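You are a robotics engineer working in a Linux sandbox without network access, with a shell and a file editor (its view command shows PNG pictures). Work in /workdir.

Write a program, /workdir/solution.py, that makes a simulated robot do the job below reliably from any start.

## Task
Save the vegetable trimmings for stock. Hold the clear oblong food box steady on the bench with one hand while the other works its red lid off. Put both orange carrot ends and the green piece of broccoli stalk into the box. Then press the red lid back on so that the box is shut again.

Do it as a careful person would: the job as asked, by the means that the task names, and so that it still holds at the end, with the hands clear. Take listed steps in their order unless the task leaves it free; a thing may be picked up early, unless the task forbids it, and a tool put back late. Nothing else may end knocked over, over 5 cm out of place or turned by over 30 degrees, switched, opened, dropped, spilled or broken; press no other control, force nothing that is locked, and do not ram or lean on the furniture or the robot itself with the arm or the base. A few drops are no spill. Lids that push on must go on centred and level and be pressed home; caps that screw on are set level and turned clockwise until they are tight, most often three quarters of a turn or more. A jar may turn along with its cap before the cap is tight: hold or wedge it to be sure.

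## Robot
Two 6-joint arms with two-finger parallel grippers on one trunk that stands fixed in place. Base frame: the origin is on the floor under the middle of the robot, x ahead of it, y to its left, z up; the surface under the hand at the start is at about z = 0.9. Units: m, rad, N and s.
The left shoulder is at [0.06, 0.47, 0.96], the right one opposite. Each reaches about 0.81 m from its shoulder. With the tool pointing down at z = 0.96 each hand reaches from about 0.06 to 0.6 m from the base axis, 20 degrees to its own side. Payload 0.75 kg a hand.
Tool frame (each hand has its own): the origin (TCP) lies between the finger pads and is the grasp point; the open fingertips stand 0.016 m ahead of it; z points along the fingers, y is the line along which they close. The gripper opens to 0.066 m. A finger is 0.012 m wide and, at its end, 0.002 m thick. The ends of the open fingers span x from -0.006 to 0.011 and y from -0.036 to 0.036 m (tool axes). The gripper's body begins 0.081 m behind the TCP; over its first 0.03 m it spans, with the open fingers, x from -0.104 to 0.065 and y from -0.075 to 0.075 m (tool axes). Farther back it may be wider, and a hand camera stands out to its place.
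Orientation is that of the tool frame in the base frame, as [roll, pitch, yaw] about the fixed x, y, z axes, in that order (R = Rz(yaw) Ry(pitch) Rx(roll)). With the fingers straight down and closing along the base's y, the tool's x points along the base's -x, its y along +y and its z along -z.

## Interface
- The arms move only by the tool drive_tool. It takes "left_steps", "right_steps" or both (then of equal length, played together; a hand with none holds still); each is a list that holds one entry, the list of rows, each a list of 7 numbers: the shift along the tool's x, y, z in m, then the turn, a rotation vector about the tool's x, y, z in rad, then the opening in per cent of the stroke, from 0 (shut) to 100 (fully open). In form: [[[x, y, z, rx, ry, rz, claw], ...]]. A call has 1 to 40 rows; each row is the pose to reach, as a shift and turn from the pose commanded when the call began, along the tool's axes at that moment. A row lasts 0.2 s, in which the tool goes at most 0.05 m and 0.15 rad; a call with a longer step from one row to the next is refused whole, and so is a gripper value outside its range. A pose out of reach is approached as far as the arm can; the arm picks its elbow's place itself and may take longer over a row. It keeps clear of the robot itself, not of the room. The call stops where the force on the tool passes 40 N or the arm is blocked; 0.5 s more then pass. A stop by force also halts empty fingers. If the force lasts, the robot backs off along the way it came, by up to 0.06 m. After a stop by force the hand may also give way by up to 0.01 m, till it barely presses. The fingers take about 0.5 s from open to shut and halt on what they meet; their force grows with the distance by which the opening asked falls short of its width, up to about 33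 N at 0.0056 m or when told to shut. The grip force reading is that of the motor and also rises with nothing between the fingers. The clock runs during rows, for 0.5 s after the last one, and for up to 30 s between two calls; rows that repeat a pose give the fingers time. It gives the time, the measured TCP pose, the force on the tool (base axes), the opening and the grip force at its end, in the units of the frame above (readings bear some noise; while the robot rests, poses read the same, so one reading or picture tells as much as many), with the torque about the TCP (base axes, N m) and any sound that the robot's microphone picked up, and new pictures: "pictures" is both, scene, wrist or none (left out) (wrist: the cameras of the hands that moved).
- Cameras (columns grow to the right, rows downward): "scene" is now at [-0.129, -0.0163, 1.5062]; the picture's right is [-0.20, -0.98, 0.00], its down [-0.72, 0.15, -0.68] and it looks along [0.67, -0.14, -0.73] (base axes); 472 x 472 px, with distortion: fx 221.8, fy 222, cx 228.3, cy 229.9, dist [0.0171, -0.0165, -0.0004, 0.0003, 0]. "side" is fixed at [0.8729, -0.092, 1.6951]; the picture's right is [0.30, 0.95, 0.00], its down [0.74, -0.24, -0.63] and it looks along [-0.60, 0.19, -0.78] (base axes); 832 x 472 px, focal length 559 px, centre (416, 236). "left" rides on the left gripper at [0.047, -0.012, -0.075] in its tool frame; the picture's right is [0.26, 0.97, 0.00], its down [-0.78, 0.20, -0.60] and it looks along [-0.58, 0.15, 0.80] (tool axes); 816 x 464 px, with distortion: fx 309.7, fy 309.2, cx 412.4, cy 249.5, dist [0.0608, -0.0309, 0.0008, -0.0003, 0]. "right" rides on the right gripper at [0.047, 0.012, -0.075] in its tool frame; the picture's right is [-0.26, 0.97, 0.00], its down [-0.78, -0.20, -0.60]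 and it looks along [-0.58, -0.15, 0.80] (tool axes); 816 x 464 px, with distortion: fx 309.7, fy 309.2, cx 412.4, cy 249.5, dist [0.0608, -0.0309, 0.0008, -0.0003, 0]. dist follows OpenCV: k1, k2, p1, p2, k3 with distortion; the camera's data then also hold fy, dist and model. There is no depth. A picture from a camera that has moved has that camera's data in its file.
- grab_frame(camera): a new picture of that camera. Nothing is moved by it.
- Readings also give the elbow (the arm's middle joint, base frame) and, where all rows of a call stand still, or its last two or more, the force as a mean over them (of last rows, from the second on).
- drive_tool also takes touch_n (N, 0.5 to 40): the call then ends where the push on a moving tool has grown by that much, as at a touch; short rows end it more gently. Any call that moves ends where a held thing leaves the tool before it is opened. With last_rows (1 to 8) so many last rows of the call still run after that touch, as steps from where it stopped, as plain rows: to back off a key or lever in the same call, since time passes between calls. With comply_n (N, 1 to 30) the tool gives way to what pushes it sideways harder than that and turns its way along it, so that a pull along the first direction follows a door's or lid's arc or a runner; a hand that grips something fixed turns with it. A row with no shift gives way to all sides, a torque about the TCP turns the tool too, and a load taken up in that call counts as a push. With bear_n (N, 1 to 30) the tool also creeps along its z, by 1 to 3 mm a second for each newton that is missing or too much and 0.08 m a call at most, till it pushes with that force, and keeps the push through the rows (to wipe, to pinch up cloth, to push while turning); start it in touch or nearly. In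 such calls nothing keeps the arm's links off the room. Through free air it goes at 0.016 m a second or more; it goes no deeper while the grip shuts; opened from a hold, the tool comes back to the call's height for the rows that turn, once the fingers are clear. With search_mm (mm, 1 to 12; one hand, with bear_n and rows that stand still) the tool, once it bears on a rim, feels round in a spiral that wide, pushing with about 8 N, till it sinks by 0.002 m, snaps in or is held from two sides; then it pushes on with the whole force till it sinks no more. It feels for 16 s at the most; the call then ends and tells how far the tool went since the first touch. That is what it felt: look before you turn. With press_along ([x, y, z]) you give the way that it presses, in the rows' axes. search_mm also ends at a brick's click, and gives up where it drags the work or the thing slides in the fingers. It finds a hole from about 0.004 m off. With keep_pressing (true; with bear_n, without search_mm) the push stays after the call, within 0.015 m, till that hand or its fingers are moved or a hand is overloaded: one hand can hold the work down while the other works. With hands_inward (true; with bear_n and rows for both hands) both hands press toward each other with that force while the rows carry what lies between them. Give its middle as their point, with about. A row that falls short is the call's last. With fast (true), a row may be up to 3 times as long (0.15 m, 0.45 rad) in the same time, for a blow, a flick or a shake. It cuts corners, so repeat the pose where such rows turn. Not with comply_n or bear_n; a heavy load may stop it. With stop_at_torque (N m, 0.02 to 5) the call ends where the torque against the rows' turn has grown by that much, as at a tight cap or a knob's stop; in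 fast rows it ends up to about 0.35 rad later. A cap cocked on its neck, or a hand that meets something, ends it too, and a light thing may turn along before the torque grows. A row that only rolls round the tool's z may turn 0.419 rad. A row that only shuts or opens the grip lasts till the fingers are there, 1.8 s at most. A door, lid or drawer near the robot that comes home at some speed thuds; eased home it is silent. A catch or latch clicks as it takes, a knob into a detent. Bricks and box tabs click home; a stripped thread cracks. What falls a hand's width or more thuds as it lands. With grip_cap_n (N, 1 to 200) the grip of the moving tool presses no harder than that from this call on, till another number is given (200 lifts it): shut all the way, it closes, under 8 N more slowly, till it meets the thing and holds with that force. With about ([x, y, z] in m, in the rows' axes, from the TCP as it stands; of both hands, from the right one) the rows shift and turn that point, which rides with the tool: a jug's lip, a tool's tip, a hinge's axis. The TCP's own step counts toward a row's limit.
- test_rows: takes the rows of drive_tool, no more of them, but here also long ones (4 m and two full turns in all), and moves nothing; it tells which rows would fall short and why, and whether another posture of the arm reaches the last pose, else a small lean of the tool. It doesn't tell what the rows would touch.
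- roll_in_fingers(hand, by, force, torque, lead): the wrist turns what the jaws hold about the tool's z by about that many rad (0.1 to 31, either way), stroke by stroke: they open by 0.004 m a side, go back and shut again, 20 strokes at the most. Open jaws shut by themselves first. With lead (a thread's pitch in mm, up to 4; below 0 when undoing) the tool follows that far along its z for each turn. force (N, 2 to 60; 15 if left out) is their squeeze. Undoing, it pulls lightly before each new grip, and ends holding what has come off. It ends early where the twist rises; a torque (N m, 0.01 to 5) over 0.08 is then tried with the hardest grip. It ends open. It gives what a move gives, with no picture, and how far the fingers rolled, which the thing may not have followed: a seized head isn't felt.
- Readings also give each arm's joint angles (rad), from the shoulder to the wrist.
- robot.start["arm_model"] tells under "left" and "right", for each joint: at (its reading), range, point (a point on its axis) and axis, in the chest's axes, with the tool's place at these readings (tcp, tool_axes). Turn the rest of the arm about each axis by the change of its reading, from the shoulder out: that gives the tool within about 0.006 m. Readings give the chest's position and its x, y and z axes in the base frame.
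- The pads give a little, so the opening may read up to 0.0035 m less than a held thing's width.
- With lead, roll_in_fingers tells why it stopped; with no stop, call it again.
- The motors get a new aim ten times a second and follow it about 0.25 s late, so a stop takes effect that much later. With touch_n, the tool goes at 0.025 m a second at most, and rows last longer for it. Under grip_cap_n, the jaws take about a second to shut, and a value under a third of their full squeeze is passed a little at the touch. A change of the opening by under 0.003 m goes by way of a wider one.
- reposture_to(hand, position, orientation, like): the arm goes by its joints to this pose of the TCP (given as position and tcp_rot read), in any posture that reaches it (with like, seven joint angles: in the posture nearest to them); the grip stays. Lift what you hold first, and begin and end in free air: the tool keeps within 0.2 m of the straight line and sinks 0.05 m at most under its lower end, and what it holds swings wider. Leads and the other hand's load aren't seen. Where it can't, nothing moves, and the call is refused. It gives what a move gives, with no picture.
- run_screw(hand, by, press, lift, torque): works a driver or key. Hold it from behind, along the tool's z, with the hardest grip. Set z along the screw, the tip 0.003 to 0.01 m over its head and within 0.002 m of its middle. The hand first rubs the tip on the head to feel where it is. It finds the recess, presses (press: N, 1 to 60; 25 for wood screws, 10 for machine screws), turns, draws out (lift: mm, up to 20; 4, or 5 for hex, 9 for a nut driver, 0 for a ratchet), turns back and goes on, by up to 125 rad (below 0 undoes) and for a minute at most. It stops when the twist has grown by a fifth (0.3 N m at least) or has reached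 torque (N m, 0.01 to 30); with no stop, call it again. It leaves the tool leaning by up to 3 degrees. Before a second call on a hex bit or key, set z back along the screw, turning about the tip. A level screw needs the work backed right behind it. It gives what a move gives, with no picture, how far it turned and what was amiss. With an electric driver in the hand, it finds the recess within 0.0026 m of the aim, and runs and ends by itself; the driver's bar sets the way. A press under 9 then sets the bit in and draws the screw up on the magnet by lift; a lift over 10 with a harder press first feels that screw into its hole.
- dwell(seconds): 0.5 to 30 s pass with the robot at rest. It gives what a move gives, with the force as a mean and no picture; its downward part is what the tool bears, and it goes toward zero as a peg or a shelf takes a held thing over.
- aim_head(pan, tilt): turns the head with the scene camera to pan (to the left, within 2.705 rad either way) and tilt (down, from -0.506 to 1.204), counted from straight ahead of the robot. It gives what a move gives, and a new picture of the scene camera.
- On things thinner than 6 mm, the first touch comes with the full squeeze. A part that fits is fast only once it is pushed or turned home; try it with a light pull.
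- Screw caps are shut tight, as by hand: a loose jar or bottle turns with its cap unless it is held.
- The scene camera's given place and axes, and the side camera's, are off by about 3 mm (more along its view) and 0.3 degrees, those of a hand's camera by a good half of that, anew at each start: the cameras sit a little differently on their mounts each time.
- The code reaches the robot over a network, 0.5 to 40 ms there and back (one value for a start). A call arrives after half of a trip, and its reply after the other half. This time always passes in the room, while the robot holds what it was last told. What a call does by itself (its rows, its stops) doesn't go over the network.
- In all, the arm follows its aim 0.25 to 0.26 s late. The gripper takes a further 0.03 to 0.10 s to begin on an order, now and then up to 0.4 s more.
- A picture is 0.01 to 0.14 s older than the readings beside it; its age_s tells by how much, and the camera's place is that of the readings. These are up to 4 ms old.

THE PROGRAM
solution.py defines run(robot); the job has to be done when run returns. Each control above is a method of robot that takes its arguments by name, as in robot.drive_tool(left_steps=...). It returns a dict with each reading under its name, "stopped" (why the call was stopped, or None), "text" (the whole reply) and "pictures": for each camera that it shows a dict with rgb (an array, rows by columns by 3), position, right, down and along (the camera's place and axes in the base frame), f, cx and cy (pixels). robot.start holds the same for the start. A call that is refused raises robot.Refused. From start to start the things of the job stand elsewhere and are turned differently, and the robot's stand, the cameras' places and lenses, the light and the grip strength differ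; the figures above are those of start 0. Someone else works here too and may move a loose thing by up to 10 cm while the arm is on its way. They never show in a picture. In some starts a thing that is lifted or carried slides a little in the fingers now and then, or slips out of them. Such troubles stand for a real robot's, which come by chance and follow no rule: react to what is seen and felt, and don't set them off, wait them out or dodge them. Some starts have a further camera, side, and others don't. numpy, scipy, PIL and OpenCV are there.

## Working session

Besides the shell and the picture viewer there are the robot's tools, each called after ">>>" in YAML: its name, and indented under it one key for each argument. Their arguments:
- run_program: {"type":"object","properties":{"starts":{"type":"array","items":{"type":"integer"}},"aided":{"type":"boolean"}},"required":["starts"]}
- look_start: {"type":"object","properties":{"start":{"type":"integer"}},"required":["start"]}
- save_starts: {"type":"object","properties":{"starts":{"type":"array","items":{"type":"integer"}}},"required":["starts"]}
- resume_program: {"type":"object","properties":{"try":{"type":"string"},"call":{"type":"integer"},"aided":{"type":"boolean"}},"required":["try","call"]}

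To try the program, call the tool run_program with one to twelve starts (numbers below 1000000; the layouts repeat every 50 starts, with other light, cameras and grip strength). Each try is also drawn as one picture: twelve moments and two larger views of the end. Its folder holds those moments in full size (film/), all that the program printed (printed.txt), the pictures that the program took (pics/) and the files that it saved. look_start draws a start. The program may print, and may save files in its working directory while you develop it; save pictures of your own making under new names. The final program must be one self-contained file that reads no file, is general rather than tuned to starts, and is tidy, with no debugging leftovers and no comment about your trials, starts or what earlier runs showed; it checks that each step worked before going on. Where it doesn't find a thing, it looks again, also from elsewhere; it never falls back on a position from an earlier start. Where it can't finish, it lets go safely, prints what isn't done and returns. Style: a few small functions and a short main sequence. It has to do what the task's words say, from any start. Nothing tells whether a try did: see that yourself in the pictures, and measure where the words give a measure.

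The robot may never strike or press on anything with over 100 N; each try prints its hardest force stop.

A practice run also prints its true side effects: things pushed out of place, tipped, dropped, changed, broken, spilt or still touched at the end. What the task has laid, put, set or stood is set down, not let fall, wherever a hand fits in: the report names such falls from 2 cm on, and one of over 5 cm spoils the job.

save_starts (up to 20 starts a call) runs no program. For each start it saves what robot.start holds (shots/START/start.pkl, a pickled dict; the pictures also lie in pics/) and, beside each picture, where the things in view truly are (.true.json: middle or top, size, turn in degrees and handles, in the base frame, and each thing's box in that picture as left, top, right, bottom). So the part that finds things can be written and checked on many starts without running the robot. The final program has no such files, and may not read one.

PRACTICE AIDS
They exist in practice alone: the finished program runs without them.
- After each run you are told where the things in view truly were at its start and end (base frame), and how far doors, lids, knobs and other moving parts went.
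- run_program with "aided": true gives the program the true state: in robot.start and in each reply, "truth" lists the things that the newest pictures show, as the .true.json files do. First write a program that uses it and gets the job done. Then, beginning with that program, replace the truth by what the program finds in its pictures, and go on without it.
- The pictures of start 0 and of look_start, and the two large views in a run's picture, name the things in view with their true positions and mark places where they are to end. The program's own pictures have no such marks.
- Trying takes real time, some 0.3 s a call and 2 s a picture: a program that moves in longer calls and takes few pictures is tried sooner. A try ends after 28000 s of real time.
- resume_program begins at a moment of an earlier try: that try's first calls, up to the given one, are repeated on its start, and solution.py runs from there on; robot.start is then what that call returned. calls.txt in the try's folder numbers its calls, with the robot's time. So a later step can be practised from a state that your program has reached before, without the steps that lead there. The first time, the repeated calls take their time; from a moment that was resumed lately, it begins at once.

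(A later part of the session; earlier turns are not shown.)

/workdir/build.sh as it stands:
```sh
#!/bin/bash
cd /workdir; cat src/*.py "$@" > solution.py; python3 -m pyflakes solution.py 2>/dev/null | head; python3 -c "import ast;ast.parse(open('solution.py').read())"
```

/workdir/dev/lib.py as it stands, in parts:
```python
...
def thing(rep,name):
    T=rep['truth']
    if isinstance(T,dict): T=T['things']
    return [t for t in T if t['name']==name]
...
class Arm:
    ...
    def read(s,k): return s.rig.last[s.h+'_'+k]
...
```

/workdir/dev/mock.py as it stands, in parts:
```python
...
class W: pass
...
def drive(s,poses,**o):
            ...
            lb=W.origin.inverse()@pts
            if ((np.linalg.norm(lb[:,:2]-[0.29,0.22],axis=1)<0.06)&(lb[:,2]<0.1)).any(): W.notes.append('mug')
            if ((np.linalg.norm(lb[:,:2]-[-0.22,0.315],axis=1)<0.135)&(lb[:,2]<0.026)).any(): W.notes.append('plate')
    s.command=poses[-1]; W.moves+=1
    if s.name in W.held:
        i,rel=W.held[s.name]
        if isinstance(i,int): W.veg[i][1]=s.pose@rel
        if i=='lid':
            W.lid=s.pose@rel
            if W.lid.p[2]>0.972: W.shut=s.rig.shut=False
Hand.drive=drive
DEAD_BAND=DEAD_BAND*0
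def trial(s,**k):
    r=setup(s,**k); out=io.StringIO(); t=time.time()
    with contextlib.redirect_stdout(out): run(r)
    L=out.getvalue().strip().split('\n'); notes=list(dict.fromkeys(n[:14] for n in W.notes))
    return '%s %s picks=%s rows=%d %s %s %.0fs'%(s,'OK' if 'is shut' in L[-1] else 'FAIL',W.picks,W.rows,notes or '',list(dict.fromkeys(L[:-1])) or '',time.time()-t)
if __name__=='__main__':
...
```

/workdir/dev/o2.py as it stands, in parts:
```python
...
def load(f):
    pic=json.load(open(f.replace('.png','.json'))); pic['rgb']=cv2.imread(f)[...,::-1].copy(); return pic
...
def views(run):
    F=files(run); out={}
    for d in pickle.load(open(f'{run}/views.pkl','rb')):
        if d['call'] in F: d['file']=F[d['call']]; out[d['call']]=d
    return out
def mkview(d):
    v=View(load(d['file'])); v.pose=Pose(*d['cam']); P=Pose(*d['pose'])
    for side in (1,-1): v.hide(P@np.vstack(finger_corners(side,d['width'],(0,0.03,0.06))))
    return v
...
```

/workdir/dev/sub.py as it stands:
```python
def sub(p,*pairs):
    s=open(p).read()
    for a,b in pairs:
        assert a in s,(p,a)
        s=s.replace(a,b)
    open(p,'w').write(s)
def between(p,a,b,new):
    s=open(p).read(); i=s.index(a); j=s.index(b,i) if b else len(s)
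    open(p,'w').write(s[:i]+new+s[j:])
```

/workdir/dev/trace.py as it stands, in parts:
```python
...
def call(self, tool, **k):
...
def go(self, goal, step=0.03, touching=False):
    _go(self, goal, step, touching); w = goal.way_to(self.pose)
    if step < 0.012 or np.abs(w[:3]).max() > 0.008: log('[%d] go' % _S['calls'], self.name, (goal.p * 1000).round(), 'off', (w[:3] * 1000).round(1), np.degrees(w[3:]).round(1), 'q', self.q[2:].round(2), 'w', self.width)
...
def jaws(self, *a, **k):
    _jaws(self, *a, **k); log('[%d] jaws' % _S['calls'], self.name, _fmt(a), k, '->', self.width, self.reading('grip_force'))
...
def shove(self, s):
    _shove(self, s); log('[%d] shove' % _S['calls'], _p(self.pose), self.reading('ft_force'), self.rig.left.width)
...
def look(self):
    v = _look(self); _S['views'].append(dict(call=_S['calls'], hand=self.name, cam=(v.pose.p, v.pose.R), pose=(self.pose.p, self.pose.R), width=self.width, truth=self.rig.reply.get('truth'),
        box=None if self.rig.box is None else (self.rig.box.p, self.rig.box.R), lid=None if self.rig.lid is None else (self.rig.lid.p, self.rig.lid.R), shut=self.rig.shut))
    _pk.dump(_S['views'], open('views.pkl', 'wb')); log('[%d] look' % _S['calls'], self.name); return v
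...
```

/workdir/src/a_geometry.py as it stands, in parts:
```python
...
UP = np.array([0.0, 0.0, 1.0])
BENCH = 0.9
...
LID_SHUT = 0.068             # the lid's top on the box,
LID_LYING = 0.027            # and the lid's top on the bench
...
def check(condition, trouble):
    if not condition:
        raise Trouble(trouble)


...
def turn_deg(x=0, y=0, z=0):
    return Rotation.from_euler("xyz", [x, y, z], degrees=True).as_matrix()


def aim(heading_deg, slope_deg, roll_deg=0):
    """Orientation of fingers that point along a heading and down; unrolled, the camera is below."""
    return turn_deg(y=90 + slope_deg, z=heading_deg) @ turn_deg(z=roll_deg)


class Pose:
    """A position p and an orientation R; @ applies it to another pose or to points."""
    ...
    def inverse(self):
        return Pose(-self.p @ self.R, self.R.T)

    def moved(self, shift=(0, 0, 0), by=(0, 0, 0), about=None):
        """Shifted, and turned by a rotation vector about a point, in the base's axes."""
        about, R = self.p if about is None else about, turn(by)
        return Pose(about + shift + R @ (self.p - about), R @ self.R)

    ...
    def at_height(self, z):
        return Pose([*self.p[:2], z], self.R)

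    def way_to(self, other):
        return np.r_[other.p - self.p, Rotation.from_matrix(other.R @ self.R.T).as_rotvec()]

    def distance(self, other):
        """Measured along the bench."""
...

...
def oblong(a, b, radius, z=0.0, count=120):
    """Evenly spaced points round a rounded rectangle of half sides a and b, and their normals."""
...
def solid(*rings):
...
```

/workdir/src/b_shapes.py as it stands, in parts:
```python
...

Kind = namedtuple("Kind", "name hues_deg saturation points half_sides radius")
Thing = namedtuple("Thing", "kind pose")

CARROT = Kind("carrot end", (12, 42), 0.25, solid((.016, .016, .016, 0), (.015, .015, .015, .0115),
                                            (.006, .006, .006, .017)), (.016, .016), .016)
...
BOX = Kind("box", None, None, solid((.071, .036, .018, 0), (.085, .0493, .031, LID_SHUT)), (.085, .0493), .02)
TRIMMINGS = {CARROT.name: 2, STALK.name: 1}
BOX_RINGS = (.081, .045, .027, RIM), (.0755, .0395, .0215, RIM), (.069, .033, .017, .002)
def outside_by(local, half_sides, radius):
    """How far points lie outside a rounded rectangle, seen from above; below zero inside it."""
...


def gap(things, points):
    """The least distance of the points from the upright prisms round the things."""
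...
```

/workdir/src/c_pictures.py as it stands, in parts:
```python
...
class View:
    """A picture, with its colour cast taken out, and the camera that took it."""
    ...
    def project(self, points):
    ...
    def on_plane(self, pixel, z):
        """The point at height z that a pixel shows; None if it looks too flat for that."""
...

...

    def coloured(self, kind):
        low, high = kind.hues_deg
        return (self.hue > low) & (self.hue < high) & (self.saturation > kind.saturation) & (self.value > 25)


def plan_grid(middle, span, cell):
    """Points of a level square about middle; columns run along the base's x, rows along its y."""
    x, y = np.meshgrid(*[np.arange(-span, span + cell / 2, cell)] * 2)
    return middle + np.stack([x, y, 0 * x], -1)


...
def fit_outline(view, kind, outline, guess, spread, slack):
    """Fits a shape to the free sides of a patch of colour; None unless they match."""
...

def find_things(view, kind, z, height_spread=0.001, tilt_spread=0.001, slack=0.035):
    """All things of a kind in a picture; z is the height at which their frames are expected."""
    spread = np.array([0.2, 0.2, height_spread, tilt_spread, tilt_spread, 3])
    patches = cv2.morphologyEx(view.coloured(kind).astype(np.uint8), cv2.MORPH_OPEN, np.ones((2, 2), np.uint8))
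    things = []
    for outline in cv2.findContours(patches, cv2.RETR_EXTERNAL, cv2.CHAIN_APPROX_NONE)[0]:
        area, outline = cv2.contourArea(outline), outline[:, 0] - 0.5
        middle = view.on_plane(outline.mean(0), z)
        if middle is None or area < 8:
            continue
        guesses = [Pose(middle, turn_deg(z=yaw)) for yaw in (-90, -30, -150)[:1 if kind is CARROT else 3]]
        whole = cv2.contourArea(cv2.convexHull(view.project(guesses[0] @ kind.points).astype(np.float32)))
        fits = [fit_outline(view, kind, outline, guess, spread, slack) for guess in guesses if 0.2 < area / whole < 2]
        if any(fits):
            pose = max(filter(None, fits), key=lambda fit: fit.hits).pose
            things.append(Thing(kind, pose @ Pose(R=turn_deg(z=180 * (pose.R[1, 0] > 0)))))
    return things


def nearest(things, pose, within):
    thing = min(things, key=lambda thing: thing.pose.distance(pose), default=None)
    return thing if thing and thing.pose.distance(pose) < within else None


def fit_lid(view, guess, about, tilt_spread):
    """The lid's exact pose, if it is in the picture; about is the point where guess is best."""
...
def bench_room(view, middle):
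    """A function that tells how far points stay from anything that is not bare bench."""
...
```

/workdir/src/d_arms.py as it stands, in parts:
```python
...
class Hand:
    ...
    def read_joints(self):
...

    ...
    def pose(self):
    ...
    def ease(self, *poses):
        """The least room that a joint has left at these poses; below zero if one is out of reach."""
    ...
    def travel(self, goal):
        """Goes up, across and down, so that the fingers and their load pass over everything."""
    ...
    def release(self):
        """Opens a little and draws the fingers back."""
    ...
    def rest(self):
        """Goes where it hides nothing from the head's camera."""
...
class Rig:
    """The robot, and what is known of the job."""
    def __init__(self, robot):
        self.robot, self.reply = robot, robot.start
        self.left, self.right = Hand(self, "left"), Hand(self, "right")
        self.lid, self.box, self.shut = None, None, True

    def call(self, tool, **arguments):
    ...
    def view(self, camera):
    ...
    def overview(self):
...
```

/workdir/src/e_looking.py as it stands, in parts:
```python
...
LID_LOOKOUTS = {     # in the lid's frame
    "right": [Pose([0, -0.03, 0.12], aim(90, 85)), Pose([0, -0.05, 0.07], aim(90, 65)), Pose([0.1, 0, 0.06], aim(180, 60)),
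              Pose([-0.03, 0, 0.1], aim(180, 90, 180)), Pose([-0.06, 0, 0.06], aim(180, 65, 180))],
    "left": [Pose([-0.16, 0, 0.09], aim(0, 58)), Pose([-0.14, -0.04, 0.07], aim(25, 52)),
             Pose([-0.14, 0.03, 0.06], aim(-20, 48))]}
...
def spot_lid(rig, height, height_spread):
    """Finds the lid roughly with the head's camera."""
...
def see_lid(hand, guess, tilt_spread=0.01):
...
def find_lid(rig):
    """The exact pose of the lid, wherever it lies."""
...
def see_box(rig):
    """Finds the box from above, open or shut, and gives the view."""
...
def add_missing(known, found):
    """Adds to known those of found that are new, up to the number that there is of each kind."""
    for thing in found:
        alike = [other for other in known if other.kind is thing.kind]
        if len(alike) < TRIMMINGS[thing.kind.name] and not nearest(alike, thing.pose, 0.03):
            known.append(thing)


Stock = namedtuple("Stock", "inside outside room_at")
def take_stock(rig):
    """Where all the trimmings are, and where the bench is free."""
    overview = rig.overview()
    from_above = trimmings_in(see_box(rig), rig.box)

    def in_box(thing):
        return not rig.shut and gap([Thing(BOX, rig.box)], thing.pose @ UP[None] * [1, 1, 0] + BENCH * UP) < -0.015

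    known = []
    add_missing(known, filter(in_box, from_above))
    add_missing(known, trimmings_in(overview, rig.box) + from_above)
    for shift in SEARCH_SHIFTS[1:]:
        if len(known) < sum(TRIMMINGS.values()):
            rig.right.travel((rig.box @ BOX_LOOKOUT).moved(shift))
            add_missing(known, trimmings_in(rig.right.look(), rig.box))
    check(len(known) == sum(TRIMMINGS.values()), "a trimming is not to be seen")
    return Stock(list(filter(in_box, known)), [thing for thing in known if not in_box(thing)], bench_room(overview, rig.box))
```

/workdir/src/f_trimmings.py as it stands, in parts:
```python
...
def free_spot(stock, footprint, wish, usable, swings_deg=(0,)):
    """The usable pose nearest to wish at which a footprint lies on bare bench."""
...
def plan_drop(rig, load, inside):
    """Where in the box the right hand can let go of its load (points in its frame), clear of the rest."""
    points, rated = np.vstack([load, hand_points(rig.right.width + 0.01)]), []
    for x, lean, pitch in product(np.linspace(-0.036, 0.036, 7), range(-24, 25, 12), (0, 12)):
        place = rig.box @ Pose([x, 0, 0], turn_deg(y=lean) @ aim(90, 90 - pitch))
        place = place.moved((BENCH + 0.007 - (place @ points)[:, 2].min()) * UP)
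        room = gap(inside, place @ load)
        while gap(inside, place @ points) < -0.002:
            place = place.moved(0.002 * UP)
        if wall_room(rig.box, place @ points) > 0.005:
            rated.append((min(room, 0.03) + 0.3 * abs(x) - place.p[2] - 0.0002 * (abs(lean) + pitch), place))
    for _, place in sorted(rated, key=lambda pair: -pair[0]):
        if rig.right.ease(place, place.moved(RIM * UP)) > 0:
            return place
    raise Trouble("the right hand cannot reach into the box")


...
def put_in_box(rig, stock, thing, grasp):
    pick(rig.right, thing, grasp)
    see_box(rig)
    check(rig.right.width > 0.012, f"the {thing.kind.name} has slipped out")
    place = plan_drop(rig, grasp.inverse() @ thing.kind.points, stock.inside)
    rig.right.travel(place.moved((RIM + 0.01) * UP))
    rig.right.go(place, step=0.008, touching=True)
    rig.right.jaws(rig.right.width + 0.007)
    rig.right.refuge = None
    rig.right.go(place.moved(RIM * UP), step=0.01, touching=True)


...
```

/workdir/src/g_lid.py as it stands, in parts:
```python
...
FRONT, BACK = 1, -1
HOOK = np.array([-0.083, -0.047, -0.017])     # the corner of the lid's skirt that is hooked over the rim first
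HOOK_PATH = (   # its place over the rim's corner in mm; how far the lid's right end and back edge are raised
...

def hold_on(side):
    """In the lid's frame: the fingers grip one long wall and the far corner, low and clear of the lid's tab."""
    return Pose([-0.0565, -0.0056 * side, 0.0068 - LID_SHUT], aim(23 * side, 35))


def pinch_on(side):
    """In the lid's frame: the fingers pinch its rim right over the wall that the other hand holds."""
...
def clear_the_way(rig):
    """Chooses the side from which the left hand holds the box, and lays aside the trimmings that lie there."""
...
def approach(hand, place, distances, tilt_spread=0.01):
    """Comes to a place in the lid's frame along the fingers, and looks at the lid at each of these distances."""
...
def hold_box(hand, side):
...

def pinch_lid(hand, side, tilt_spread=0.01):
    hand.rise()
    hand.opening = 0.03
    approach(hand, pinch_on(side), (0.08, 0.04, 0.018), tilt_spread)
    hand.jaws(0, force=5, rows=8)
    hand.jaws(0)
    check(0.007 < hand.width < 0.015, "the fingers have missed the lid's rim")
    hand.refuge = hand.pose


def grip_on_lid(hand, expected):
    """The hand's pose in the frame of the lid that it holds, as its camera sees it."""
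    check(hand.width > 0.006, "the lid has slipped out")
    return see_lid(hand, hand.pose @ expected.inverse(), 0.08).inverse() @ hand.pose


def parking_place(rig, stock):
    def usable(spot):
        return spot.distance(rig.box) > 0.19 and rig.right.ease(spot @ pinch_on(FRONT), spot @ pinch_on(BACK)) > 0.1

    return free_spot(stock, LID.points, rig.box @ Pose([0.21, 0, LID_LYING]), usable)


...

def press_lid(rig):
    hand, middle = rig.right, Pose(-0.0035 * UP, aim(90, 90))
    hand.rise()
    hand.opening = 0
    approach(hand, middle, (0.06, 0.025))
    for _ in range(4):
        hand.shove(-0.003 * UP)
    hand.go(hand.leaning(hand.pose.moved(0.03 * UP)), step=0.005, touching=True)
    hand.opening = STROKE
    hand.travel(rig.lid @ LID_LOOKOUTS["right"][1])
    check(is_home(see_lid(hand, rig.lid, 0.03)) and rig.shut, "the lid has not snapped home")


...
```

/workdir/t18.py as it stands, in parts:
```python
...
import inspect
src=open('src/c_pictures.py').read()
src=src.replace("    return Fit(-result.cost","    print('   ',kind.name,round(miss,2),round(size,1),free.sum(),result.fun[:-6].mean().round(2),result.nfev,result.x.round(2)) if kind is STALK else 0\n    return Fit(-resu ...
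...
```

```bash
cd /workdir && python3 - <<'E'
exec(open('/workdir/dev/o2.py').read())
st=pickle.load(open('shots/2/start.pkl','rb'))
V=views('runs/022_start2'); TL=Pose([0.3055,-0.2444,0.968],turn_deg(z=-90.4))
for c in (14,35,16,37,18,39,49,51,53):
    if c not in V: continue
    d=V[c]; P=Pose(*d['pose']); lid=Pose(*d['lid']); v=mkview(d); L=fit_lid(v,lid,P.p,0.2)
    true=TL@(L.inverse()@v.pose); read=View(load(d['file'])).pose; w=read.way_to(true)
    print(c,d['hand'],(w[:3]*1000).round(1),np.degrees(w[3:]).round(1),(read.p*1000).round(1))
E
grep -n "go left" runs/022_start*/log.txt | sed -E 's/ +/ /g' | cut -c1-170 | head -50
```

```text
14 left [ 6.1 10.7 -1.2] [ 5.  -3.9 -4. ] [ 296.3    0.9 1102.5]
35 left [ 5.6 10.7 -4.1] [ 4.7 -4.  -3.9] [ 298.6   -9.4 1113.2]
16 left [ 5.9 12.8 -5.4] [ 5.  -4.6 -3.9] [ 214.2  -41.  1080.4]
37 left [ 5.5 12.4 -5.2] [ 5.  -4.6 -3.9] [ 215.9  -40.1 1080.7]
18 left [  3.6   8.8 -13.5] [ 4.8 -3.7 -3.8] [ 356.7  -19.5 1079.4]
39 left [ 3.9  7.4 -7.7] [ 3.9 -4.3 -4.2] [ 356.2  -19.4 1077.7]
runs/022_start0/log.txt:19: [14] go left [ 355. 17. 1058.] off [ -0.2 1.1 -10.8] [1.7 0.4 0.1] q [ 1.19 0.36 1.22 -0.77] w 0.066
runs/022_start0/log.txt:41: [30] go left [ 398. 4. 1005.] off [ 3.3 4.5 -13.6] [1.5 0.1 0.1] q [ 1.15 0.97 1.26 -1.56] w 0.066
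runs/022_start0/log.txt:44: [33] go left [375. -49. 936.] off [ 0.1 0.4 -3.9] [-0. 0.2 0.6] q [ 1.18 1.05 1.08 -1.63] w 0.066
runs/022_start0/log.txt:47: [35] go left [369. -62. 925.] off [ 0.4 0.3 -1.8] [ 0.2 0. -0.1] q [ 1.13 1.04 1.08 -1.61] w 0.066
runs/022_start0/log.txt:50: [37] go left [364. -73. 916.] off [-0.7 -0.7 1.9] [0. 0.2 0. ] q [ 1.11 1.05 1.05 -1.6 ] w 0.066
runs/022_start0/log.txt:53: [39] go left [359. -85. 908.] off [ 1.3 0.9 -0.2] [-0.2 0.1 -0.2] q [ 1.09 1.05 1.03 -1.61] w 0.066
runs/022_start0/log.txt:93: [69] go left [376. -49. 936.] off [ 2.6 -1.2 -4. ] [-0. 0.3 0. ] q [ 1.15 1.05 1.09 -1.62] w 0.066
runs/022_start10/log.txt:19: [15] go left [ 325. 13. 1058.] off [-9. -3.3 -5.9] [ 1.2 -0. -0.5] q [ 1.29 0.33 1.16 -0.69] w 0.0659
runs/022_start10/log.txt:39: [27] go left [ 369. 1. 1005.] off [-14. -8.2 -6.8] [ 1.8 0.6 -1.5] q [ 1.27 1.04 1.23 -1.59] w 0.0659
runs/022_start10/log.txt:42: [30] go left [347. -51. 936.] off [ 0. 1.4 -1.6] [-0.1 0.1 0.1] q [ 1.29 1.14 1.07 -1.71] w 0.0659
runs/022_start10/log.txt:45: [32] go left [341. -66. 925.] off [0.3 1.1 0.7] [ 0.2 -0.2 0.1] q [ 1.26 1.13 1.04 -1.69] w 0.0659
runs/022_start10/log.txt:48: [34] go left [337. -77. 917.] off [ 0.6 -0.4 -0.1] [ 0.1 -0.2 -0.3] q [ 1.22 1.13 1.03 -1.68] w 0.0659
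runs/022_start10/log.txt:51: [36] go left [332. -88. 908.] off [0.9 0.3 1. ] [0.1 0.3 0.2] q [ 1.2 1.14 1.01 -1.67] w 0.0659
runs/022_start10/log.txt:89: [64] go left [347. -53. 936.] off [-0.7 -1. -7. ] [0.2 1. 0.3] q [ 1.27 1.14 1.07 -1.69] w 0.0659
runs/022_start10/log.txt:92: [67] go left [ 347. -54. 1005.] off [ 1.7 1. -8. ] [0.5 0.5 0.5] q [ 1.16 1.06 1.17 -1.5 ] w 0.0659
runs/022_start2/log.txt:19: [13] go left [ 307. -84. 1058.] off [ 0.2 1.4 -13.1] [1.9 0.3 0.1] q [ 0.78 0.26 1.31 -0.52] w 0.0659
runs/022_start2/log.txt:23: [15] go left [ 267. -104. 1038.] off [ 0.6 -2.5 -8. ] [ 0.3 0. -0.5] q [ 1.12 -0.01 0.86 0.19] w 0.0659
runs/022_start2/log.txt:51: [34] go left [ 308. -84. 1058.] off [ 3.2 2.5 -9.7] [1.6 0.1 0.6] q [ 0.7 0.35 1.3 -0.46] w 0.0659
runs/022_start2/log.txt:55: [36] go left [ 267. -104. 1038.] off [ 1. -2.5 -8. ] [ 0.5 0.1 -0.8] q [1.11 0. 0.87 0.17] w 0.0659
runs/022_start2/log.txt:91: [65] go left [ 264. -96. 1005.] off [ 4.8 4.6 -8.5] [ 1.4 -0.1 0.8] q [ 1.54 -0.11 0.35 0.28] w 0.0659
runs/022_start2/log.txt:94: [68] go left [ 286. -147. 937.] off [ 0.2 2.6 -3.2] [ 0.6 0.1 -0.2] q [ 1.41 -0.23 0.17 0.39] w 0.0659
runs/022_start2/log.txt:97: [70] go left [ 292. -161. 926.] off [ 0.2 -0.7 -0.6] [-0.1 0. -0.2] q [ 1.33 -0.26 0.18 0.43] w 0.0659
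runs/022_start2/log.txt:100: [72] go left [ 297. -173. 917.] off [-0.1 0.3 0.8] [-0.5 -0.2 0.3] q [ 1.27 -0.32 0.19 0.49] w 0.0659
runs/022_start2/log.txt:103: [74] go left [ 301. -184. 908.] off [-1.9 -1.3 -0. ] [-0.1 0.1 0.2] q [ 1.19 -0.25 0.21 0.43] w 0.0659
runs/022_start2/log.txt:142: [103] go left [ 284. -149. 936.] off [-0.6 -2.3 -7.8] [ 0.6 0.2 -0.1] q [ 1.38 -0.29 0.18 0.46] w 0.0659
runs/022_start2/log.txt:145: [106] go left [ 283. -151. 1005.] off [-2.7 -1.8 -9.4] [ 0.8 0.7 -0.3] q [ 1.26 -0.1 0.39 0.27] w 0.0659
runs/022_start3/log.txt:60: [43] go left [333. -35. 937.] off [-1. -0.4 -1.6] [-0.1 0.1 0. ] q [ 1.42 1.14 1.05 -1.73] w 0.0661
runs/022_start3/log.txt:63: [45] go left [326. -49. 926.] off [-0.9 1.1 -1.1] [-0. -0.2 0. ] q [ 1.4 1.14 1.02 -1.73] w 0.0661
runs/022_start3/log.txt:66: [47] go left [321. -60. 917.] off [ 0.7 -0. 0.2] [-0.1 -0.2 -0.1] q [ 1.37 1.15 1. -1.72] w 0.0661
runs/022_start3/log.txt:69: [49] go left [317. -71. 909.] off [1.1 0.2 1.2] [0.4 0.3 0.3] q [ 1.35 1.14 0.99 -1.7 ] w 0.0661
runs/022_start3/log.txt:109: [79] go left [333. -36. 937.] off [-0.2 -1.2 -4.7] [0.5 0.8 0.2] q [ 1.4 1.12 1.06 -1.7 ] w 0.0661Traceback (most recent call last):
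  File "<stdin>", line 7, in <module>
AttributeError: 'NoneType' object has no attribute 'inverse'
```

```bash
cd /workdir && cat > dev/e20.py <<'E'

def run(robot):
    rig=Rig(robot); lid=spot_lid(rig,LID_SHUT,0.001); hand=rig.left
    for k in (0,1,2,1,2,0,2):
        hand.travel(lid@LID_LOOKOUTS['left'][k])
        for j in range(3):
            if j: rig.call('dwell',seconds=0.5); hand.read_joints()
            v=hand.look(); L=fit_lid(v,lid,hand.pose.p,0.1)
            w=v.pose.way_to(lid@(L.inverse()@v.pose))
            print(k,j,'true-read',(w[:3]*1000).round(1),np.degrees(w[3:]).round(1),'read',(hand.pose.p*1000).round(1),'cmd-read',(hand.pose.way_to(hand.command)[:3]*1000).round(1),rig.reply['left_ft_force'])
E
./build.sh dev/trace.py dev/e20.py
```

```text
(no output)
```

>>> run_program:
  starts: [2]
  aided: true

```text
start 2: the program ran to its end; ended at 38 s after 43 calls; force stops 0; side effects: none; picture: runs/023_start2/film.png
truly, at the start (base frame, m): food box middle [0.31, -0.251, 0.93], turned -90.0 degrees; carrot end middle [0.444, -0.256, 0.908], turned 0.0 degrees; broccoli stalk middle [0.266, -0.058, 0.909], turned -110.0 degrees; carrot end middle [0.507, -0.222, 0.908], turned -153.0 degrees; lid middle [0.31, -0.251, 0.959], turned -90.0 degrees; coffee mug middle [0.53, -0.541, 0.947], turned 110.0 degrees; worn scouring pad middle [0.55, 0.4, 0.905]; saucepan lid middle [0.682, -0.562, 1.015], turned 115.0 degrees; saucepan middle [0.647, -0.487, 0.949], turned 115.0 degrees; sponge middle [0.535, 0.189, 0.916]
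truly, at the end (base frame, m): food box middle [0.31, -0.251, 0.93], turned -90.0 degrees; carrot end middle [0.444, -0.256, 0.908], turned 0.0 degrees; broccoli stalk middle [0.266, -0.058, 0.909], turned -110.0 degrees; carrot end middle [0.507, -0.222, 0.908], turned -153.0 degrees; lid middle [0.31, -0.251, 0.959], turned -90.0 degrees; coffee mug middle [0.53, -0.541, 0.947], turned 110.0 degrees; dirty plate middle [0.625, -0.031, 0.912], turned -90.0 degrees; sponge middle [0.535, 0.189, 0.916]; saucepan lid middle [0.682, -0.562, 1.015], turned 115.0 degrees; saucepan middle [0.647, -0.487, 0.949], turned 115.0 degrees; dial middle [0.72, -0.251, 0.948], turned to 0.0 degrees (shut 0.0, open 355.0); kitchen timer middle [0.72, -0.251, 0.917], turned -90.0 degrees; top drawer middle [0.393, 0.212, 0.741], slid to 0.0 (shut 0.0, open 0.42)
truly, parts that move: top drawer slides from 0 (shut) to 420 (open) mm: 0 at the start, 0 to 0 on the way, 0 at the end; dial turns from 0 (shut) to 355 (open) degrees: 0 at the start, 0 to 0 on the way, 0 at the end
read [ 307.2  -83.6 1044.8] cmd-read [-1.4 -3.   5.9] [-13.8, 24.5, -10.4]
0 1 true-read [ 6.3 11.  -0.5] [ 4.9 -3.8 -4.1] read [ 307.1  -84.6 1045.4] cmd-read [-1.2 -1.9  5.3] [-13.5, 24.1, -10.7]
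0 2 true-read [ 6.2 10.9 -0.5] [ 4.9 -3.8 -4.1] read [ 307.1  -84.7 1045.6] cmd-read [-1.2 -1.8  5.1] [-12.1, 22.1, -9.8]
1 0 true-read [ 4.6 12.3 -2.8] [ 5.1 -4.5 -3.4] read [ 268.  -107.1 1030.9] cmd-read [-2.8  3.5 27.7] [9.3, -25.8, 4.8]
1 1 true-read [ 4.4 12.2 -2.8] [ 5.1 -4.6 -3.3] read [ 267.7 -106.6 1030.6] cmd-read [-2.5  3.  28. ] [8.5, -24.5, 4.3]
1 2 true-read [ 5.9 12.9 -3.3] [ 5.  -4.7 -3.8] read [ 267.6 -106.3 1030.7] cmd-read [-2.4  2.7 27.9] [9.0, -22.6, 5.3]
2 0 true-read [ 5.2  9.3 -6.3] [ 3.8 -3.9 -4.3] read [ 336.9 -102.9 1035.8] cmd-read [ 0.1 -0.7  7. ] [-19.5, 25.7, -9.8]
2 1 true-read [ 5.1  9.3 -6.4] [ 3.9 -3.9 -4.2] read [ 336.9 -103.3 1037.1] cmd-read [ 0.1 -0.3  5.6] [-19.6, 26.3, -10.1]
2 2 true-read [ 5.1  9.4 -6.2] [ 3.9 -4.  -4.2] read [ 337.1 -103.3 1037.2] cmd-read [-0.1 -0.3  5.5] [-18.1, 22.0, -8.2]
1 0 true-read [ 4.9 12.1 -2.7] [ 5.  -4.4 -3.5] read [ 265.2 -104.  1028.9] cmd-read [-2.4  2.6 27.8] [8.5, -25.5, 5.6]
1 1 true-read [ 4.6 12.  -2.7] [ 5.1 -4.5 -3.5] read [ 265.4 -103.6 1028.7] cmd-read [-2.6  2.2 28. ] [8.4, -25.5, 5.3]
1 2 true-read [ 4.6 12.  -2.9] [ 5.1 -4.5 -3.4] read [ 265.2 -103.5 1028.9] cmd-read [-2.4  2.1 27.8] [8.6, -21.9, 4.9]
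2 0 true-read [ 4.9  9.2 -6.2] [ 4.  -3.9 -4.2] read [ 338.  -103.8 1035.4] cmd-read [ 0.  -0.6  6.9] [-19.3, 25.1, -10.0]
2 1 true-read [ 4.9  9.3 -6.4] [ 3.8 -4.  -4.3] read [ 338.  -104.4 1036.3] cmd-read [0.  0.  5.9] [-18.6, 24.4, -8.6]
2 2 true-read [ 5.   9.3 -6.3] [ 3.8 -4.  -4.2] read [ 338.1 -104.4 1036.4] cmd-read [-0.1  0.   5.8] [-17.8, 22.8, -7.4]
0 0 true-read [ 6.6 11.5 -1.5] [ 4.8 -3.8 -4.3] read [ 306.2  -85.1 1048.3] cmd-read [-4.1  3.2 29.5] [5.7, -9.0, -1.4]
0 1 true-read [ 6.  11.1 -0.6] [ 4.9 -3.9 -4.2] read [ 305.5  -84.8 1050.5] cmd-read [-3.3  2.9 27.3] [12.1, -22.0, 6.2]
0 2 true-read [ 5.8 11.2 -0.6] [ 4.9 -4.  -4.2] read [ 305.4  -84.7 1050.8] cmd-read [-3.2  2.8 27. ] [12.0, -20.7, 5.4]
2 0 true-read [ 5.5  9.  -5.8] [ 4.  -4.  -4.4] read [ 337.6 -104.1 1038. ] cmd-read [ 0.1 -0.8  6.6] [-20.5, 25.8, -10.2]
2 1 true-read [ 5.3  9.1 -6.2] [ 3.9 -4.  -4.3] read [ 337.7 -104.6 1038.4] cmd-read [ 0.  -0.3  6.2] [-20.4, 24.2, -9.5]
2 2 true-read [ 4.8  9.2 -5.9] [ 3.9 -4.  -4.3] read [ 338.2 -104.6 1038.5] cmd-read [-0.5 -0.3  6.2] [-18.3, 22.7, -8.8]
```

```bash
cd /workdir
python3 - <<'E'
exec(open('/workdir/dev/sub.py').read())
sub('src/b_shapes.py',
('''Kind = namedtuple("Kind", "name hues_deg saturation points half_sides radius")''','''Colour = namedtuple("Colour", "hues_deg saturation chroma")     # the least saturation; chroma at its most vivid
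Kind = namedtuple("Kind", "name colour half_sides radius points")'''))
between('src/b_shapes.py','CARROT = Kind','TRIMMINGS =','''CARROT = Kind("carrot end", Colour((12, 42), 0.25, 70), (.016, .016), .016,
              solid((.016, .016, .016, 0), (.015, .015, .015, .0115), (.006, .006, .006, .017)))
STALK = Kind("broccoli stalk", Colour((58, 110), 0.2, 33), (.0225, .011), .003,
             solid((.0197, .0082, .002, 0), (.0225, .011, .004, .003), (.0225, .011, .004, .015),
                   (.0197, .0082, .002, .018)))
LID = Kind("lid", Colour((-25, 11), 0.33, 50), (.085, .0493), .031,
           solid((.083, .047, .029, 0), (.085, .0493, .031, -.002), (.085, .0493, .031, -.017),
                 (.085, .025, .001, -LID_LYING)))
BOX = Kind("box", None, (.085, .0493), .02, solid((.071, .036, .018, 0), (.085, .0493, .031, LID_SHUT)))
''')
between('src/c_pictures.py','    def coloured','\n\ndef plan_grid','''    def patches(self, colour):
        """The outlines of the patches of a colour."""
        (low, high), saturation, chroma = colour
        mask = (self.hue > low) & (self.hue < high) & (self.saturation > saturation) & (self.value > 25)
        mask = cv2.morphologyEx(mask.astype(np.uint8), cv2.MORPH_OPEN, np.ones((2, 2), np.uint8))
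        labels = cv2.connectedComponents(mask)[1]
        vivid = np.isin(labels, labels[(mask > 0) & (self.saturation * self.value > chroma)])
        outlines = cv2.findContours(vivid.astype(np.uint8), cv2.RETR_EXTERNAL, cv2.CHAIN_APPROX_NONE)[0]
        return [outline[:, 0] - 0.5 for outline in outlines if len(outline) > 8]
''')
between('src/c_pictures.py','def find_things','def nearest','''def hull_area(pixels):
    return cv2.contourArea(cv2.convexHull(pixels.astype(np.float32)))


def halves(outline):
    centred = outline - outline.mean(0)
    side = centred @ np.linalg.svd(centred, full_matrices=False)[2][0] > 0
    return outline[side], outline[~side]


def find_things(view, kind, z, height_spread=0.001, tilt_spread=0.001, slack=0.035):
    """All things of a kind in a picture; z is the height at which their frames are expected."""
    spread = np.array([0.2, 0.2, height_spread, tilt_spread, tilt_spread, 3])
    outlines, things = view.patches(kind.colour), []
    while outlines:
        outline = outlines.pop()
        middle = view.on_plane(outline.mean(0), z)
        if middle is None:
            continue
        guesses = [Pose(middle, turn_deg(z=yaw)) for yaw in (-90, -30, -150)[:1 if kind is CARROT else 3]]
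        size = hull_area(outline) / hull_area(view.project(guesses[0] @ kind.points))
        if kind is CARROT and 1.6 < size < 2.8:     # two that touch
            outlines += halves(outline)
        elif 0.2 < size < 2:
            fits = [fit for fit in (fit_outline(view, kind, outline, guess, spread, slack) for guess in guesses) if fit]
            if fits:
                pose = max(fits, key=lambda fit: fit.hits).pose
                things.append(Thing(kind, pose @ Pose(R=turn_deg(z=180 * (pose.R[1, 0] > 0)))))
    return things


''')
sub('src/e_looking.py',
('''
    def in_box(thing):
        return not rig.shut and gap([Thing(BOX, rig.box)], thing.pose @ UP[None] * [1, 1, 0] + BENCH * UP) < -0.015
''','''
    def in_box(thing):
        return outside_by(rig.box.inverse() @ thing.pose.p, *BOX_RINGS[2][:3:2][:1], 0) < 0
'''))
sub('src/e_looking.py',('''outside_by(rig.box.inverse() @ thing.pose.p, *BOX_RINGS[2][:3:2][:1], 0) < 0''','''not rig.shut and outside_by(rig.box.inverse() @ thing.pose.p, BOX.half_sides, BOX.radius) < -0.015'''))
sub('src/f_trimmings.py',('0.3 * abs(x)','0.6 * abs(x)'))
p='src/g_lid.py'
between(p,'HOOK = np','\n\ndef hold_on','''END_PINCH = Pose([0.079, 0, -0.005], aim(90, 90))     # in the lid's frame: on its rim, over the right tab
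HOOK = np.array([0.083, -0.047, -0.017])     # the corner of the lid's skirt that is hooked over the rim first
HOOK_PATH = (   # its place over the rim's corner in mm; how far the lid's left end and back edge are raised
    (7, -7, -5, 7, 11), (-6, -7, -5, 7, 11), (-8, -7, -5, 0, 11), (-8, 8, -5, 0, 11), (-8, 10, -7, 0, 0),
    (-8, 10, -15, 0, 0))
''')
between(p,'def pinch_lid','def grip_on_lid','''def pinch_lid(hand, pinch, tilt_spread=0.01):
    hand.rise()
    hand.opening = 0.03
    approach(hand, pinch, (0.08, 0.04, 0.018), tilt_spread)
    hand.jaws(0, force=5, rows=8)
    hand.jaws(0)
    check(0.007 < hand.width < 0.015, "the fingers have missed the lid's rim")
    hand.refuge = hand.pose


''')
between(p,'def parking_place','def press_lid','''def parking_place(rig, stock, pinch):
    def usable(spot):
        return spot.distance(rig.box) > 0.19 and rig.right.ease(spot @ pinch, spot @ END_PINCH) > 0.1

    return free_spot(stock, LID.points, rig.box @ Pose([0.21, 0, LID_LYING]), usable)


def park_lid(hand, spot, pinch):
    """Lifts the pinched lid off the box and lays it on the bench."""
    for lift in (0.006, 0.014, 0.02):
        hand.go(hand.pose.moved(lift * UP), step=0.004, touching=True)
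    grip = grip_on_lid(hand, pinch)
    hand.refuge = spot @ grip
    hand.travel(hand.refuge.moved(0.02 * UP))
    hand.go((spot @ grip_on_lid(hand, grip)).moved(-0.001 * UP), step=0.004, touching=True)
    hand.rig.lid = spot
    hand.release()


def open_box(rig):
    if not rig.shut:
        return take_loose_lid_off(rig)
    stock, side = clear_the_way(rig)
    spot = parking_place(rig, stock, pinch_on(side))
    rig.right.rest()
    hold_box(rig.left, side)
    pinch_lid(rig.right, pinch_on(side))
    for _ in range(10):
        if rig.shut and rig.left.width > 0.056:
            rig.right.shove(0.003 * UP)
    check(not rig.shut, "the lid has not come off")
    park_lid(rig.right, spot, pinch_on(side))
    rig.left.release()


def take_loose_lid_off(rig):
    if find_lid(rig).p[2] > BENCH + LID_LYING + 0.012:
        spot = parking_place(rig, Stock([], [], bench_room(rig.overview(), rig.box)), END_PINCH)
        pinch_lid(rig.right, END_PINCH, 0.05)
        check(not rig.shut, "the lid has snapped on")
        park_lid(rig.right, spot, END_PINCH)


def hooked(box, x, y, z, end_deg, edge_deg):
    R = turn_deg(x=edge_deg, y=end_deg)
    return box @ Pose(HOOK + (LID_SHUT + 0.01) * UP + np.array([x, y, z]) / 1000 - R @ HOOK, R)


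def is_home(lid):
    rise = (lid @ oblong(*LID.half_sides, LID.radius)[0])[:, 2] - BENCH - LID_SHUT
    return rise.max() < 0.007 and rise.mean() > -0.003


def seat_lid(rig):
    """The skirt fits too closely to drop on: it is hooked over the rim at one end and one side, then levelled."""
    hand = rig.right
    see_box(rig)
    pinch_lid(hand, END_PINCH, 0.03)
    hand.rise()
    over = hooked(rig.box, *HOOK_PATH[0]).moved(0.025 * UP)
    grip = grip_on_lid(hand, END_PINCH)
    hand.travel(over @ grip)
    grip = grip_on_lid(hand, grip)
    hand.go(over @ grip)
    for stage in HOOK_PATH:
        hand.go(hooked(rig.box, *stage) @ grip, step=0.003, touching=True)
    seated = is_home(see_lid(hand, hand.pose @ grip.inverse(), 0.05))
    if not seated:
        hand.go(hooked(rig.box, -5, 6, -3, 7, 11) @ grip, step=0.003, touching=True)
    check(seated, "the lid has not gone over the rim")
    hand.release()


''')
E
./build.sh dev/trace.py; OMP_NUM_THREADS=1 python3 dev/mock.py 2>&1 | tail -40
```

```text
0 FAIL picks=['rc0', 'rc12', 'rb12'] rows=1522  ['shut_box: the lid has not gone over the rim'] 4s
1 FAIL picks=['rc0', 'rc18', 'rb0'] rows=1484  ['shut_box: the lid has not gone over the rim'] 4s
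2 FAIL picks=['rb0', 'rc0', 'rc0', 'rb0'] rows=1588  ['shut_box: the lid has not gone over the rim'] 4s
3 FAIL picks=['rc6', 'rc6', 'rc36', 'rb30'] rows=1678  ['shut_box: the lid has not gone over the rim'] 5s
4 FAIL picks=['rc18', 'rc30', 'lb6', 'rb24'] rows=1631  ['shut_box: the lid has not gone over the rim'] 4s
5 FAIL picks=['rc0', 'rc0', 'rc6', 'rb24'] rows=1601  ['shut_box: the lid has not gone over the rim'] 5s
6 FAIL picks=['rc0', 'rc24', 'rb0'] rows=1543  ['shut_box: the lid has not gone over the rim'] 4s
7 FAIL picks=['rc0', 'rc0', 'rc24', 'lb0', 'rb18'] rows=1713  ['shut_box: the lid has not gone over the rim'] 5s
8 FAIL picks=['rc0', 'rc24', 'rb24'] rows=1519  ['shut_box: the lid has not gone over the rim'] 4s
9 FAIL picks=['rc0', 'rc0', 'rc6', 'rc0', 'rb18'] rows=1700  ['shut_box: the lid has not gone over the rim'] 5s
10 FAIL picks=['rc12', 'rc18', 'rb0'] rows=1539  ['shut_box: the lid has not gone over the rim'] 4s
11 FAIL picks=['rc0', 'rc18', 'rb0'] rows=1486  ['shut_box: the lid has not gone over the rim'] 4s
12 FAIL picks=['rb18', 'rc12', 'rb0', 'lc6', 'rc24'] rows=1223  ['fill_box: a trimming is not to be seen'] 5s
13 FAIL picks=['rb0', 'rc0', 'rc0', 'rb0'] rows=1564  ['shut_box: the lid has not gone over the rim'] 4s
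14 FAIL picks=['rc6', 'rc36', 'rb36'] rows=1660  ['shut_box: the lid has not gone over the rim'] 4s
15 FAIL picks=['rc6', 'rc36', 'rb30'] rows=1550  ['shut_box: the lid has not gone over the rim'] 4s
16 FAIL picks=['rc24', 'rc18', 'rb24'] rows=1557  ['shut_box: the lid has not gone over the rim'] 4s
17 FAIL picks=['rb0', 'rc0', 'rc18', 'rb0'] rows=1581  ['shut_box: the lid has not gone over the rim'] 4s
18 FAIL picks=['rb0', 'rc0', 'rc0', 'rb0'] rows=1579  ['shut_box: the lid has not gone over the rim'] 4s
19 FAIL picks=['rc0', 'rc12', 'rb12'] rows=1515  ['shut_box: the lid has not gone over the rim'] 4s
20 FAIL picks=['rc6', 'rc0', 'rc6', 'lb0', 'rb18'] rows=1786  ['shut_box: the lid has not gone over the rim'] 5s
21 FAIL picks=['rc0', 'rc24', 'rb36'] rows=1586  ['shut_box: the lid has not gone over the rim'] 4s
22 FAIL picks=['rc0', 'rc0', 'rc0', 'rb0'] rows=1581  ['shut_box: the lid has not gone over the rim'] 5s
23 FAIL picks=['rc0', 'rc0', 'rc0', 'rb0'] rows=1559  ['shut_box: the lid has not gone over the rim'] 4s
24 FAIL picks=['rc0', 'rc12', 'rb0'] rows=1506  ['shut_box: the lid has not gone over the rim'] 4s
25 FAIL picks=['rc6', 'rc0', 'rc6', 'rb24'] rows=1601  ['shut_box: the lid has not gone over the rim'] 4s
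26 FAIL picks=['rc0', 'rc18', 'rb0'] rows=1539  ['shut_box: the lid has not gone over the rim'] 4s
27 FAIL picks=['rc0', 'rc0', 'rb0'] rows=1516  ['shut_box: the lid has not gone over the rim'] 4s
28 FAIL picks=['rc0', 'rc6', 'rc6', 'rb0'] rows=1575  ['shut_box: the lid has not gone over the rim'] 5s
29 FAIL picks=['rc0', 'rc36', 'rb36'] rows=1533  ['shut_box: the lid has not gone over the rim'] 4s
30 FAIL picks=['rc0', 'rc18', 'rb6'] rows=1508  ['shut_box: the lid has not gone over the rim'] 4s
31 FAIL picks=['rc12', 'rc36', 'rb30'] rows=1580  ['shut_box: the lid has not gone over the rim'] 4s
32 FAIL picks=['rc0', 'rc0', 'rb0'] rows=1509  ['shut_box: the lid has not gone over the rim'] 4s
33 FAIL picks=['rc0', 'rc6', 'rc0', 'lb0', 'rb24'] rows=1790  ['shut_box: the lid has not gone over the rim'] 6s
34 FAIL picks=['rc12', 'rc0', 'rc18', 'rb18'] rows=1573  ['shut_box: the lid has not gone over the rim'] 4s
```

```bash
cd /workdir && python3 - <<'E'
exec(open('/workdir/dev/sub.py').read())
sub('dev/mock.py',("""            W.lid=s.pose@rel
""","""            W.lid=s.pose@rel
            if W.lid.distance(W.box)<0.03 and W.lid.p[2]<0.968: W.lid=W.lid.at_height(0.968)
"""),("""return '%s %s picks=%s rows=%d %s %s %.0fs'%(s,'OK' if 'is shut' in L[-1] else 'FAIL',W.picks,""","""return '%s %s picks=%s rows=%d %s %s %.0fs'%(s,'OK' if 'is shut' in L[-1] else 'FAIL',' '.join(W.picks)+' in '+' '.join('%s%d'%(k.name[0],(W.box.inverse()@P.p)[0]*1000) for k,P in W.veg),"""))
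sub('src/e_looking.py',('thing.pose, 0.03):','thing.pose, 0.025):'),
('''    check(len(known) == sum(TRIMMINGS.values()), "a trimming is not to be seen")
    return Stock(list(filter(in_box, known)), [thing for thing in known if not in_box(thing)], bench_room(overview, rig.box))
''','''    inside, outside = list(filter(in_box, known)), [thing for thing in known if not in_box(thing)]
    check(len(outside) + max(len(inside), rig.stowed) >= sum(TRIMMINGS.values()), "a trimming is not to be seen")
    rig.stowed = sum(TRIMMINGS.values()) - len(outside)
    return Stock(inside, outside, bench_room(overview, rig.box))
'''))
sub('src/d_arms.py',('''self.lid, self.box, self.shut = None, None, True''','''self.lid, self.box, self.shut = None, None, True
        self.stowed = 0      # trimmings in the box, where one may hide another'''))
sub('src/f_trimmings.py',('''    rig.right.refuge = None
''','''    rig.right.refuge = None
    rig.stowed += 1
'''))
E
OMP_NUM_THREADS=1 python3 dev/mock.py 2>&1 | tail -40
```

```text
0 OK picks=rc0 rc12 rb12 in c-36 c36 b25 rows=841   2s
1 OK picks=rc0 rc18 rb0 in c-36 c36 b0 rows=813   2s
2 OK picks=rb0 rc0 rc0 rb0 in c-36 c36 b0 rows=917   2s
3 OK picks=rc6 rc6 rc36 rb30 in c-36 c36 b36 rows=998   3s
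4 OK picks=rc18 rc30 lb6 rb24 in c-36 c36 b36 rows=950   2s
5 OK picks=rc0 rc0 rc6 rb24 in c-36 c36 b36 rows=930   3s
6 OK picks=rc0 rc24 rb0 in c-36 c36 b0 rows=866   2s
7 OK picks=rc0 rc0 rc24 lb0 rb18 in c-36 c36 b36 rows=1036   3s
8 OK picks=rc0 rc24 rb24 in c-36 c36 b0 rows=837   2s
9 OK picks=rc0 rc0 rc6 rc0 rb18 in c-36 c36 b0 rows=1029   3s
10 OK picks=rc12 rc18 rb0 in c-36 c36 b-36 rows=863   2s
11 OK picks=rc0 rc18 rb0 in c-36 c36 b0 rows=813   2s
12 OK picks=rb18 rc12 rb0 lc6 rc24 in c-36 c-36 b36 rows=1125   4s
13 OK picks=rb0 rc0 rc0 rb0 in c-36 c36 b0 rows=893   2s
14 OK picks=rc6 rc36 rb36 in c-36 c36 b-36 rows=976   2s
15 OK picks=rc6 rc36 rb30 in c-36 c36 b36 rows=867   2s
16 OK picks=rc24 rc18 rb24 in c36 c-36 b0 rows=873   2s
17 OK picks=rb0 rc0 rc18 rb0 in c-36 c36 b0 rows=910   2s
18 OK picks=rb0 rc0 rc0 rb0 in c-36 c36 b0 rows=908   2s
19 OK picks=rc0 rc12 rb12 in c-36 c36 b0 rows=844   2s
20 OK picks=rc6 rc0 rc6 lb0 rb18 in c-36 c36 b-36 rows=1107   3s
21 OK picks=rc0 rc24 rb36 in c-36 c36 b0 rows=906   2s
22 OK picks=rc0 rc0 rc0 rb0 in c36 c-36 b0 rows=910   3s
23 OK picks=rc0 rc0 rc0 rb0 in c36 c-36 b0 rows=888   2s
24 OK picks=rc0 rc12 rb0 in c-36 c36 b0 rows=835   2s
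25 OK picks=rc6 rc0 rc6 rb24 in c-36 c36 b0 rows=920   2s
26 OK picks=rc0 rc18 rb0 in c-36 c36 b0 rows=863   2s
27 OK picks=rc0 rc0 rb0 in c-36 c36 b0 rows=845   2s
28 OK picks=rc0 rc6 rc6 rb0 in c-36 c36 b0 rows=904   3s
29 OK picks=rc0 rc36 rb36 in c-36 c36 b36 rows=852   2s
30 OK picks=rc0 rc18 rb6 in c-36 c36 b0 rows=837   2s
31 OK picks=rc12 rc36 rb30 in c-36 c36 b0 rows=903   2s
32 OK picks=rc0 rc0 rb0 in c36 c-36 b0 rows=833   2s
33 OK picks=rc0 rc6 rc0 lb0 rb24 in c36 c-36 b36 rows=1109   4s
34 OK picks=rc12 rc0 rc18 rb18 in c-36 c36 b25 rows=896   2s
```

```bash
cd /workdir && python3 - <<'E'
exec(open('/workdir/dev/sub.py').read())
sub('src/f_trimmings.py',('''        room = gap(inside, place @ load)
''','''        room = gap(inside, place @ load) if inside else abs(x)
'''),('min(room, 0.03) + 0.6 * abs(x) - place.p[2]','room - place.p[2]'))
E
OMP_NUM_THREADS=1 python3 dev/mock.py 2>&1 | cut -c1-120 | tail -40; ./build.sh dev/trace.py
```

```text
0 OK picks=rc0 rc12 rb12 in c-36 c36 b0 rows=840   2s
1 OK picks=rc0 rc18 rb0 in c-36 c36 b0 rows=813   2s
2 OK picks=rb0 rc0 rc0 rb0 in c-36 c36 b0 rows=917   2s
3 OK picks=rc6 rc6 rc36 rb30 in c-36 c36 b0 rows=998   3s
4 OK picks=rc18 rc30 lb6 rb24 in c-36 c36 b0 rows=951   2s
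5 OK picks=rc0 rc0 rc6 rb24 in c-36 c36 b0 rows=930   3s
6 OK picks=rc0 rc24 rb0 in c-36 c36 b0 rows=866   2s
7 OK picks=rc0 rc0 rc24 lb0 rb18 in c-36 c36 b0 rows=1036   3s
8 OK picks=rc0 rc24 rb24 in c-36 c36 b0 rows=837   2s
9 OK picks=rc0 rc0 rc6 rc0 rb18 in c-36 c36 b0 rows=1029   3s
10 OK picks=rc12 rc18 rb0 in c-36 c36 b0 rows=862   2s
11 OK picks=rc0 rc18 rb0 in c-36 c36 b0 rows=813   2s
12 OK picks=rb18 rc12 rb0 lc6 rc24 in c-36 c0 b36 rows=1103   4s
13 OK picks=rb0 rc0 rc0 rb0 in c-36 c36 b0 rows=893   2s
14 OK picks=rc6 rc36 rb36 in c-36 c36 b0 rows=974   2s
15 OK picks=rc6 rc36 rb30 in c-36 c36 b0 rows=868   2s
16 OK picks=rc24 rc18 rb24 in c36 c-36 b0 rows=873   2s
17 OK picks=rb0 rc0 rc18 rb0 in c-36 c36 b0 rows=910   2s
18 OK picks=rb0 rc0 rc0 rb0 in c-36 c36 b0 rows=908   2s
19 OK picks=rc0 rc12 rb12 in c-36 c36 b0 rows=844   2s
20 OK picks=rc6 rc0 rc6 lb0 rb18 in c-36 c36 b0 rows=1106   3s
21 OK picks=rc0 rc24 rb36 in c-36 c36 b0 rows=906   2s
22 OK picks=rc0 rc0 rc0 rb0 in c36 c-36 b0 rows=910   3s
23 OK picks=rc0 rc0 rc0 rb0 in c36 c-36 b0 rows=888   2s
24 OK picks=rc0 rc12 rb0 in c-36 c36 b0 rows=835   2s
25 OK picks=rc6 rc0 rc6 rb24 in c-36 c36 b0 rows=920   2s
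26 OK picks=rc0 rc18 rb0 in c-36 c36 b0 rows=863   2s
27 OK picks=rc0 rc0 rb0 in c-36 c36 b0 rows=845   2s
28 OK picks=rc0 rc6 rc6 rb0 in c-36 c36 b0 rows=904   3s
29 OK picks=rc0 rc36 rb36 in c-36 c36 b0 rows=853   2s
30 OK picks=rc0 rc18 rb6 in c-36 c36 b0 rows=837   2s
31 OK picks=rc12 rc36 rb30 in c-36 c36 b0 rows=903   2s
32 OK picks=rc0 rc0 rb0 in c36 c-36 b0 rows=833   2s
33 OK picks=rc0 rc6 rc0 lb0 rb24 in c36 c-36 b0 rows=1110   4s
34 OK picks=rc12 rc0 rc18 rb18 in c-36 c36 b0 rows=894   2s
```

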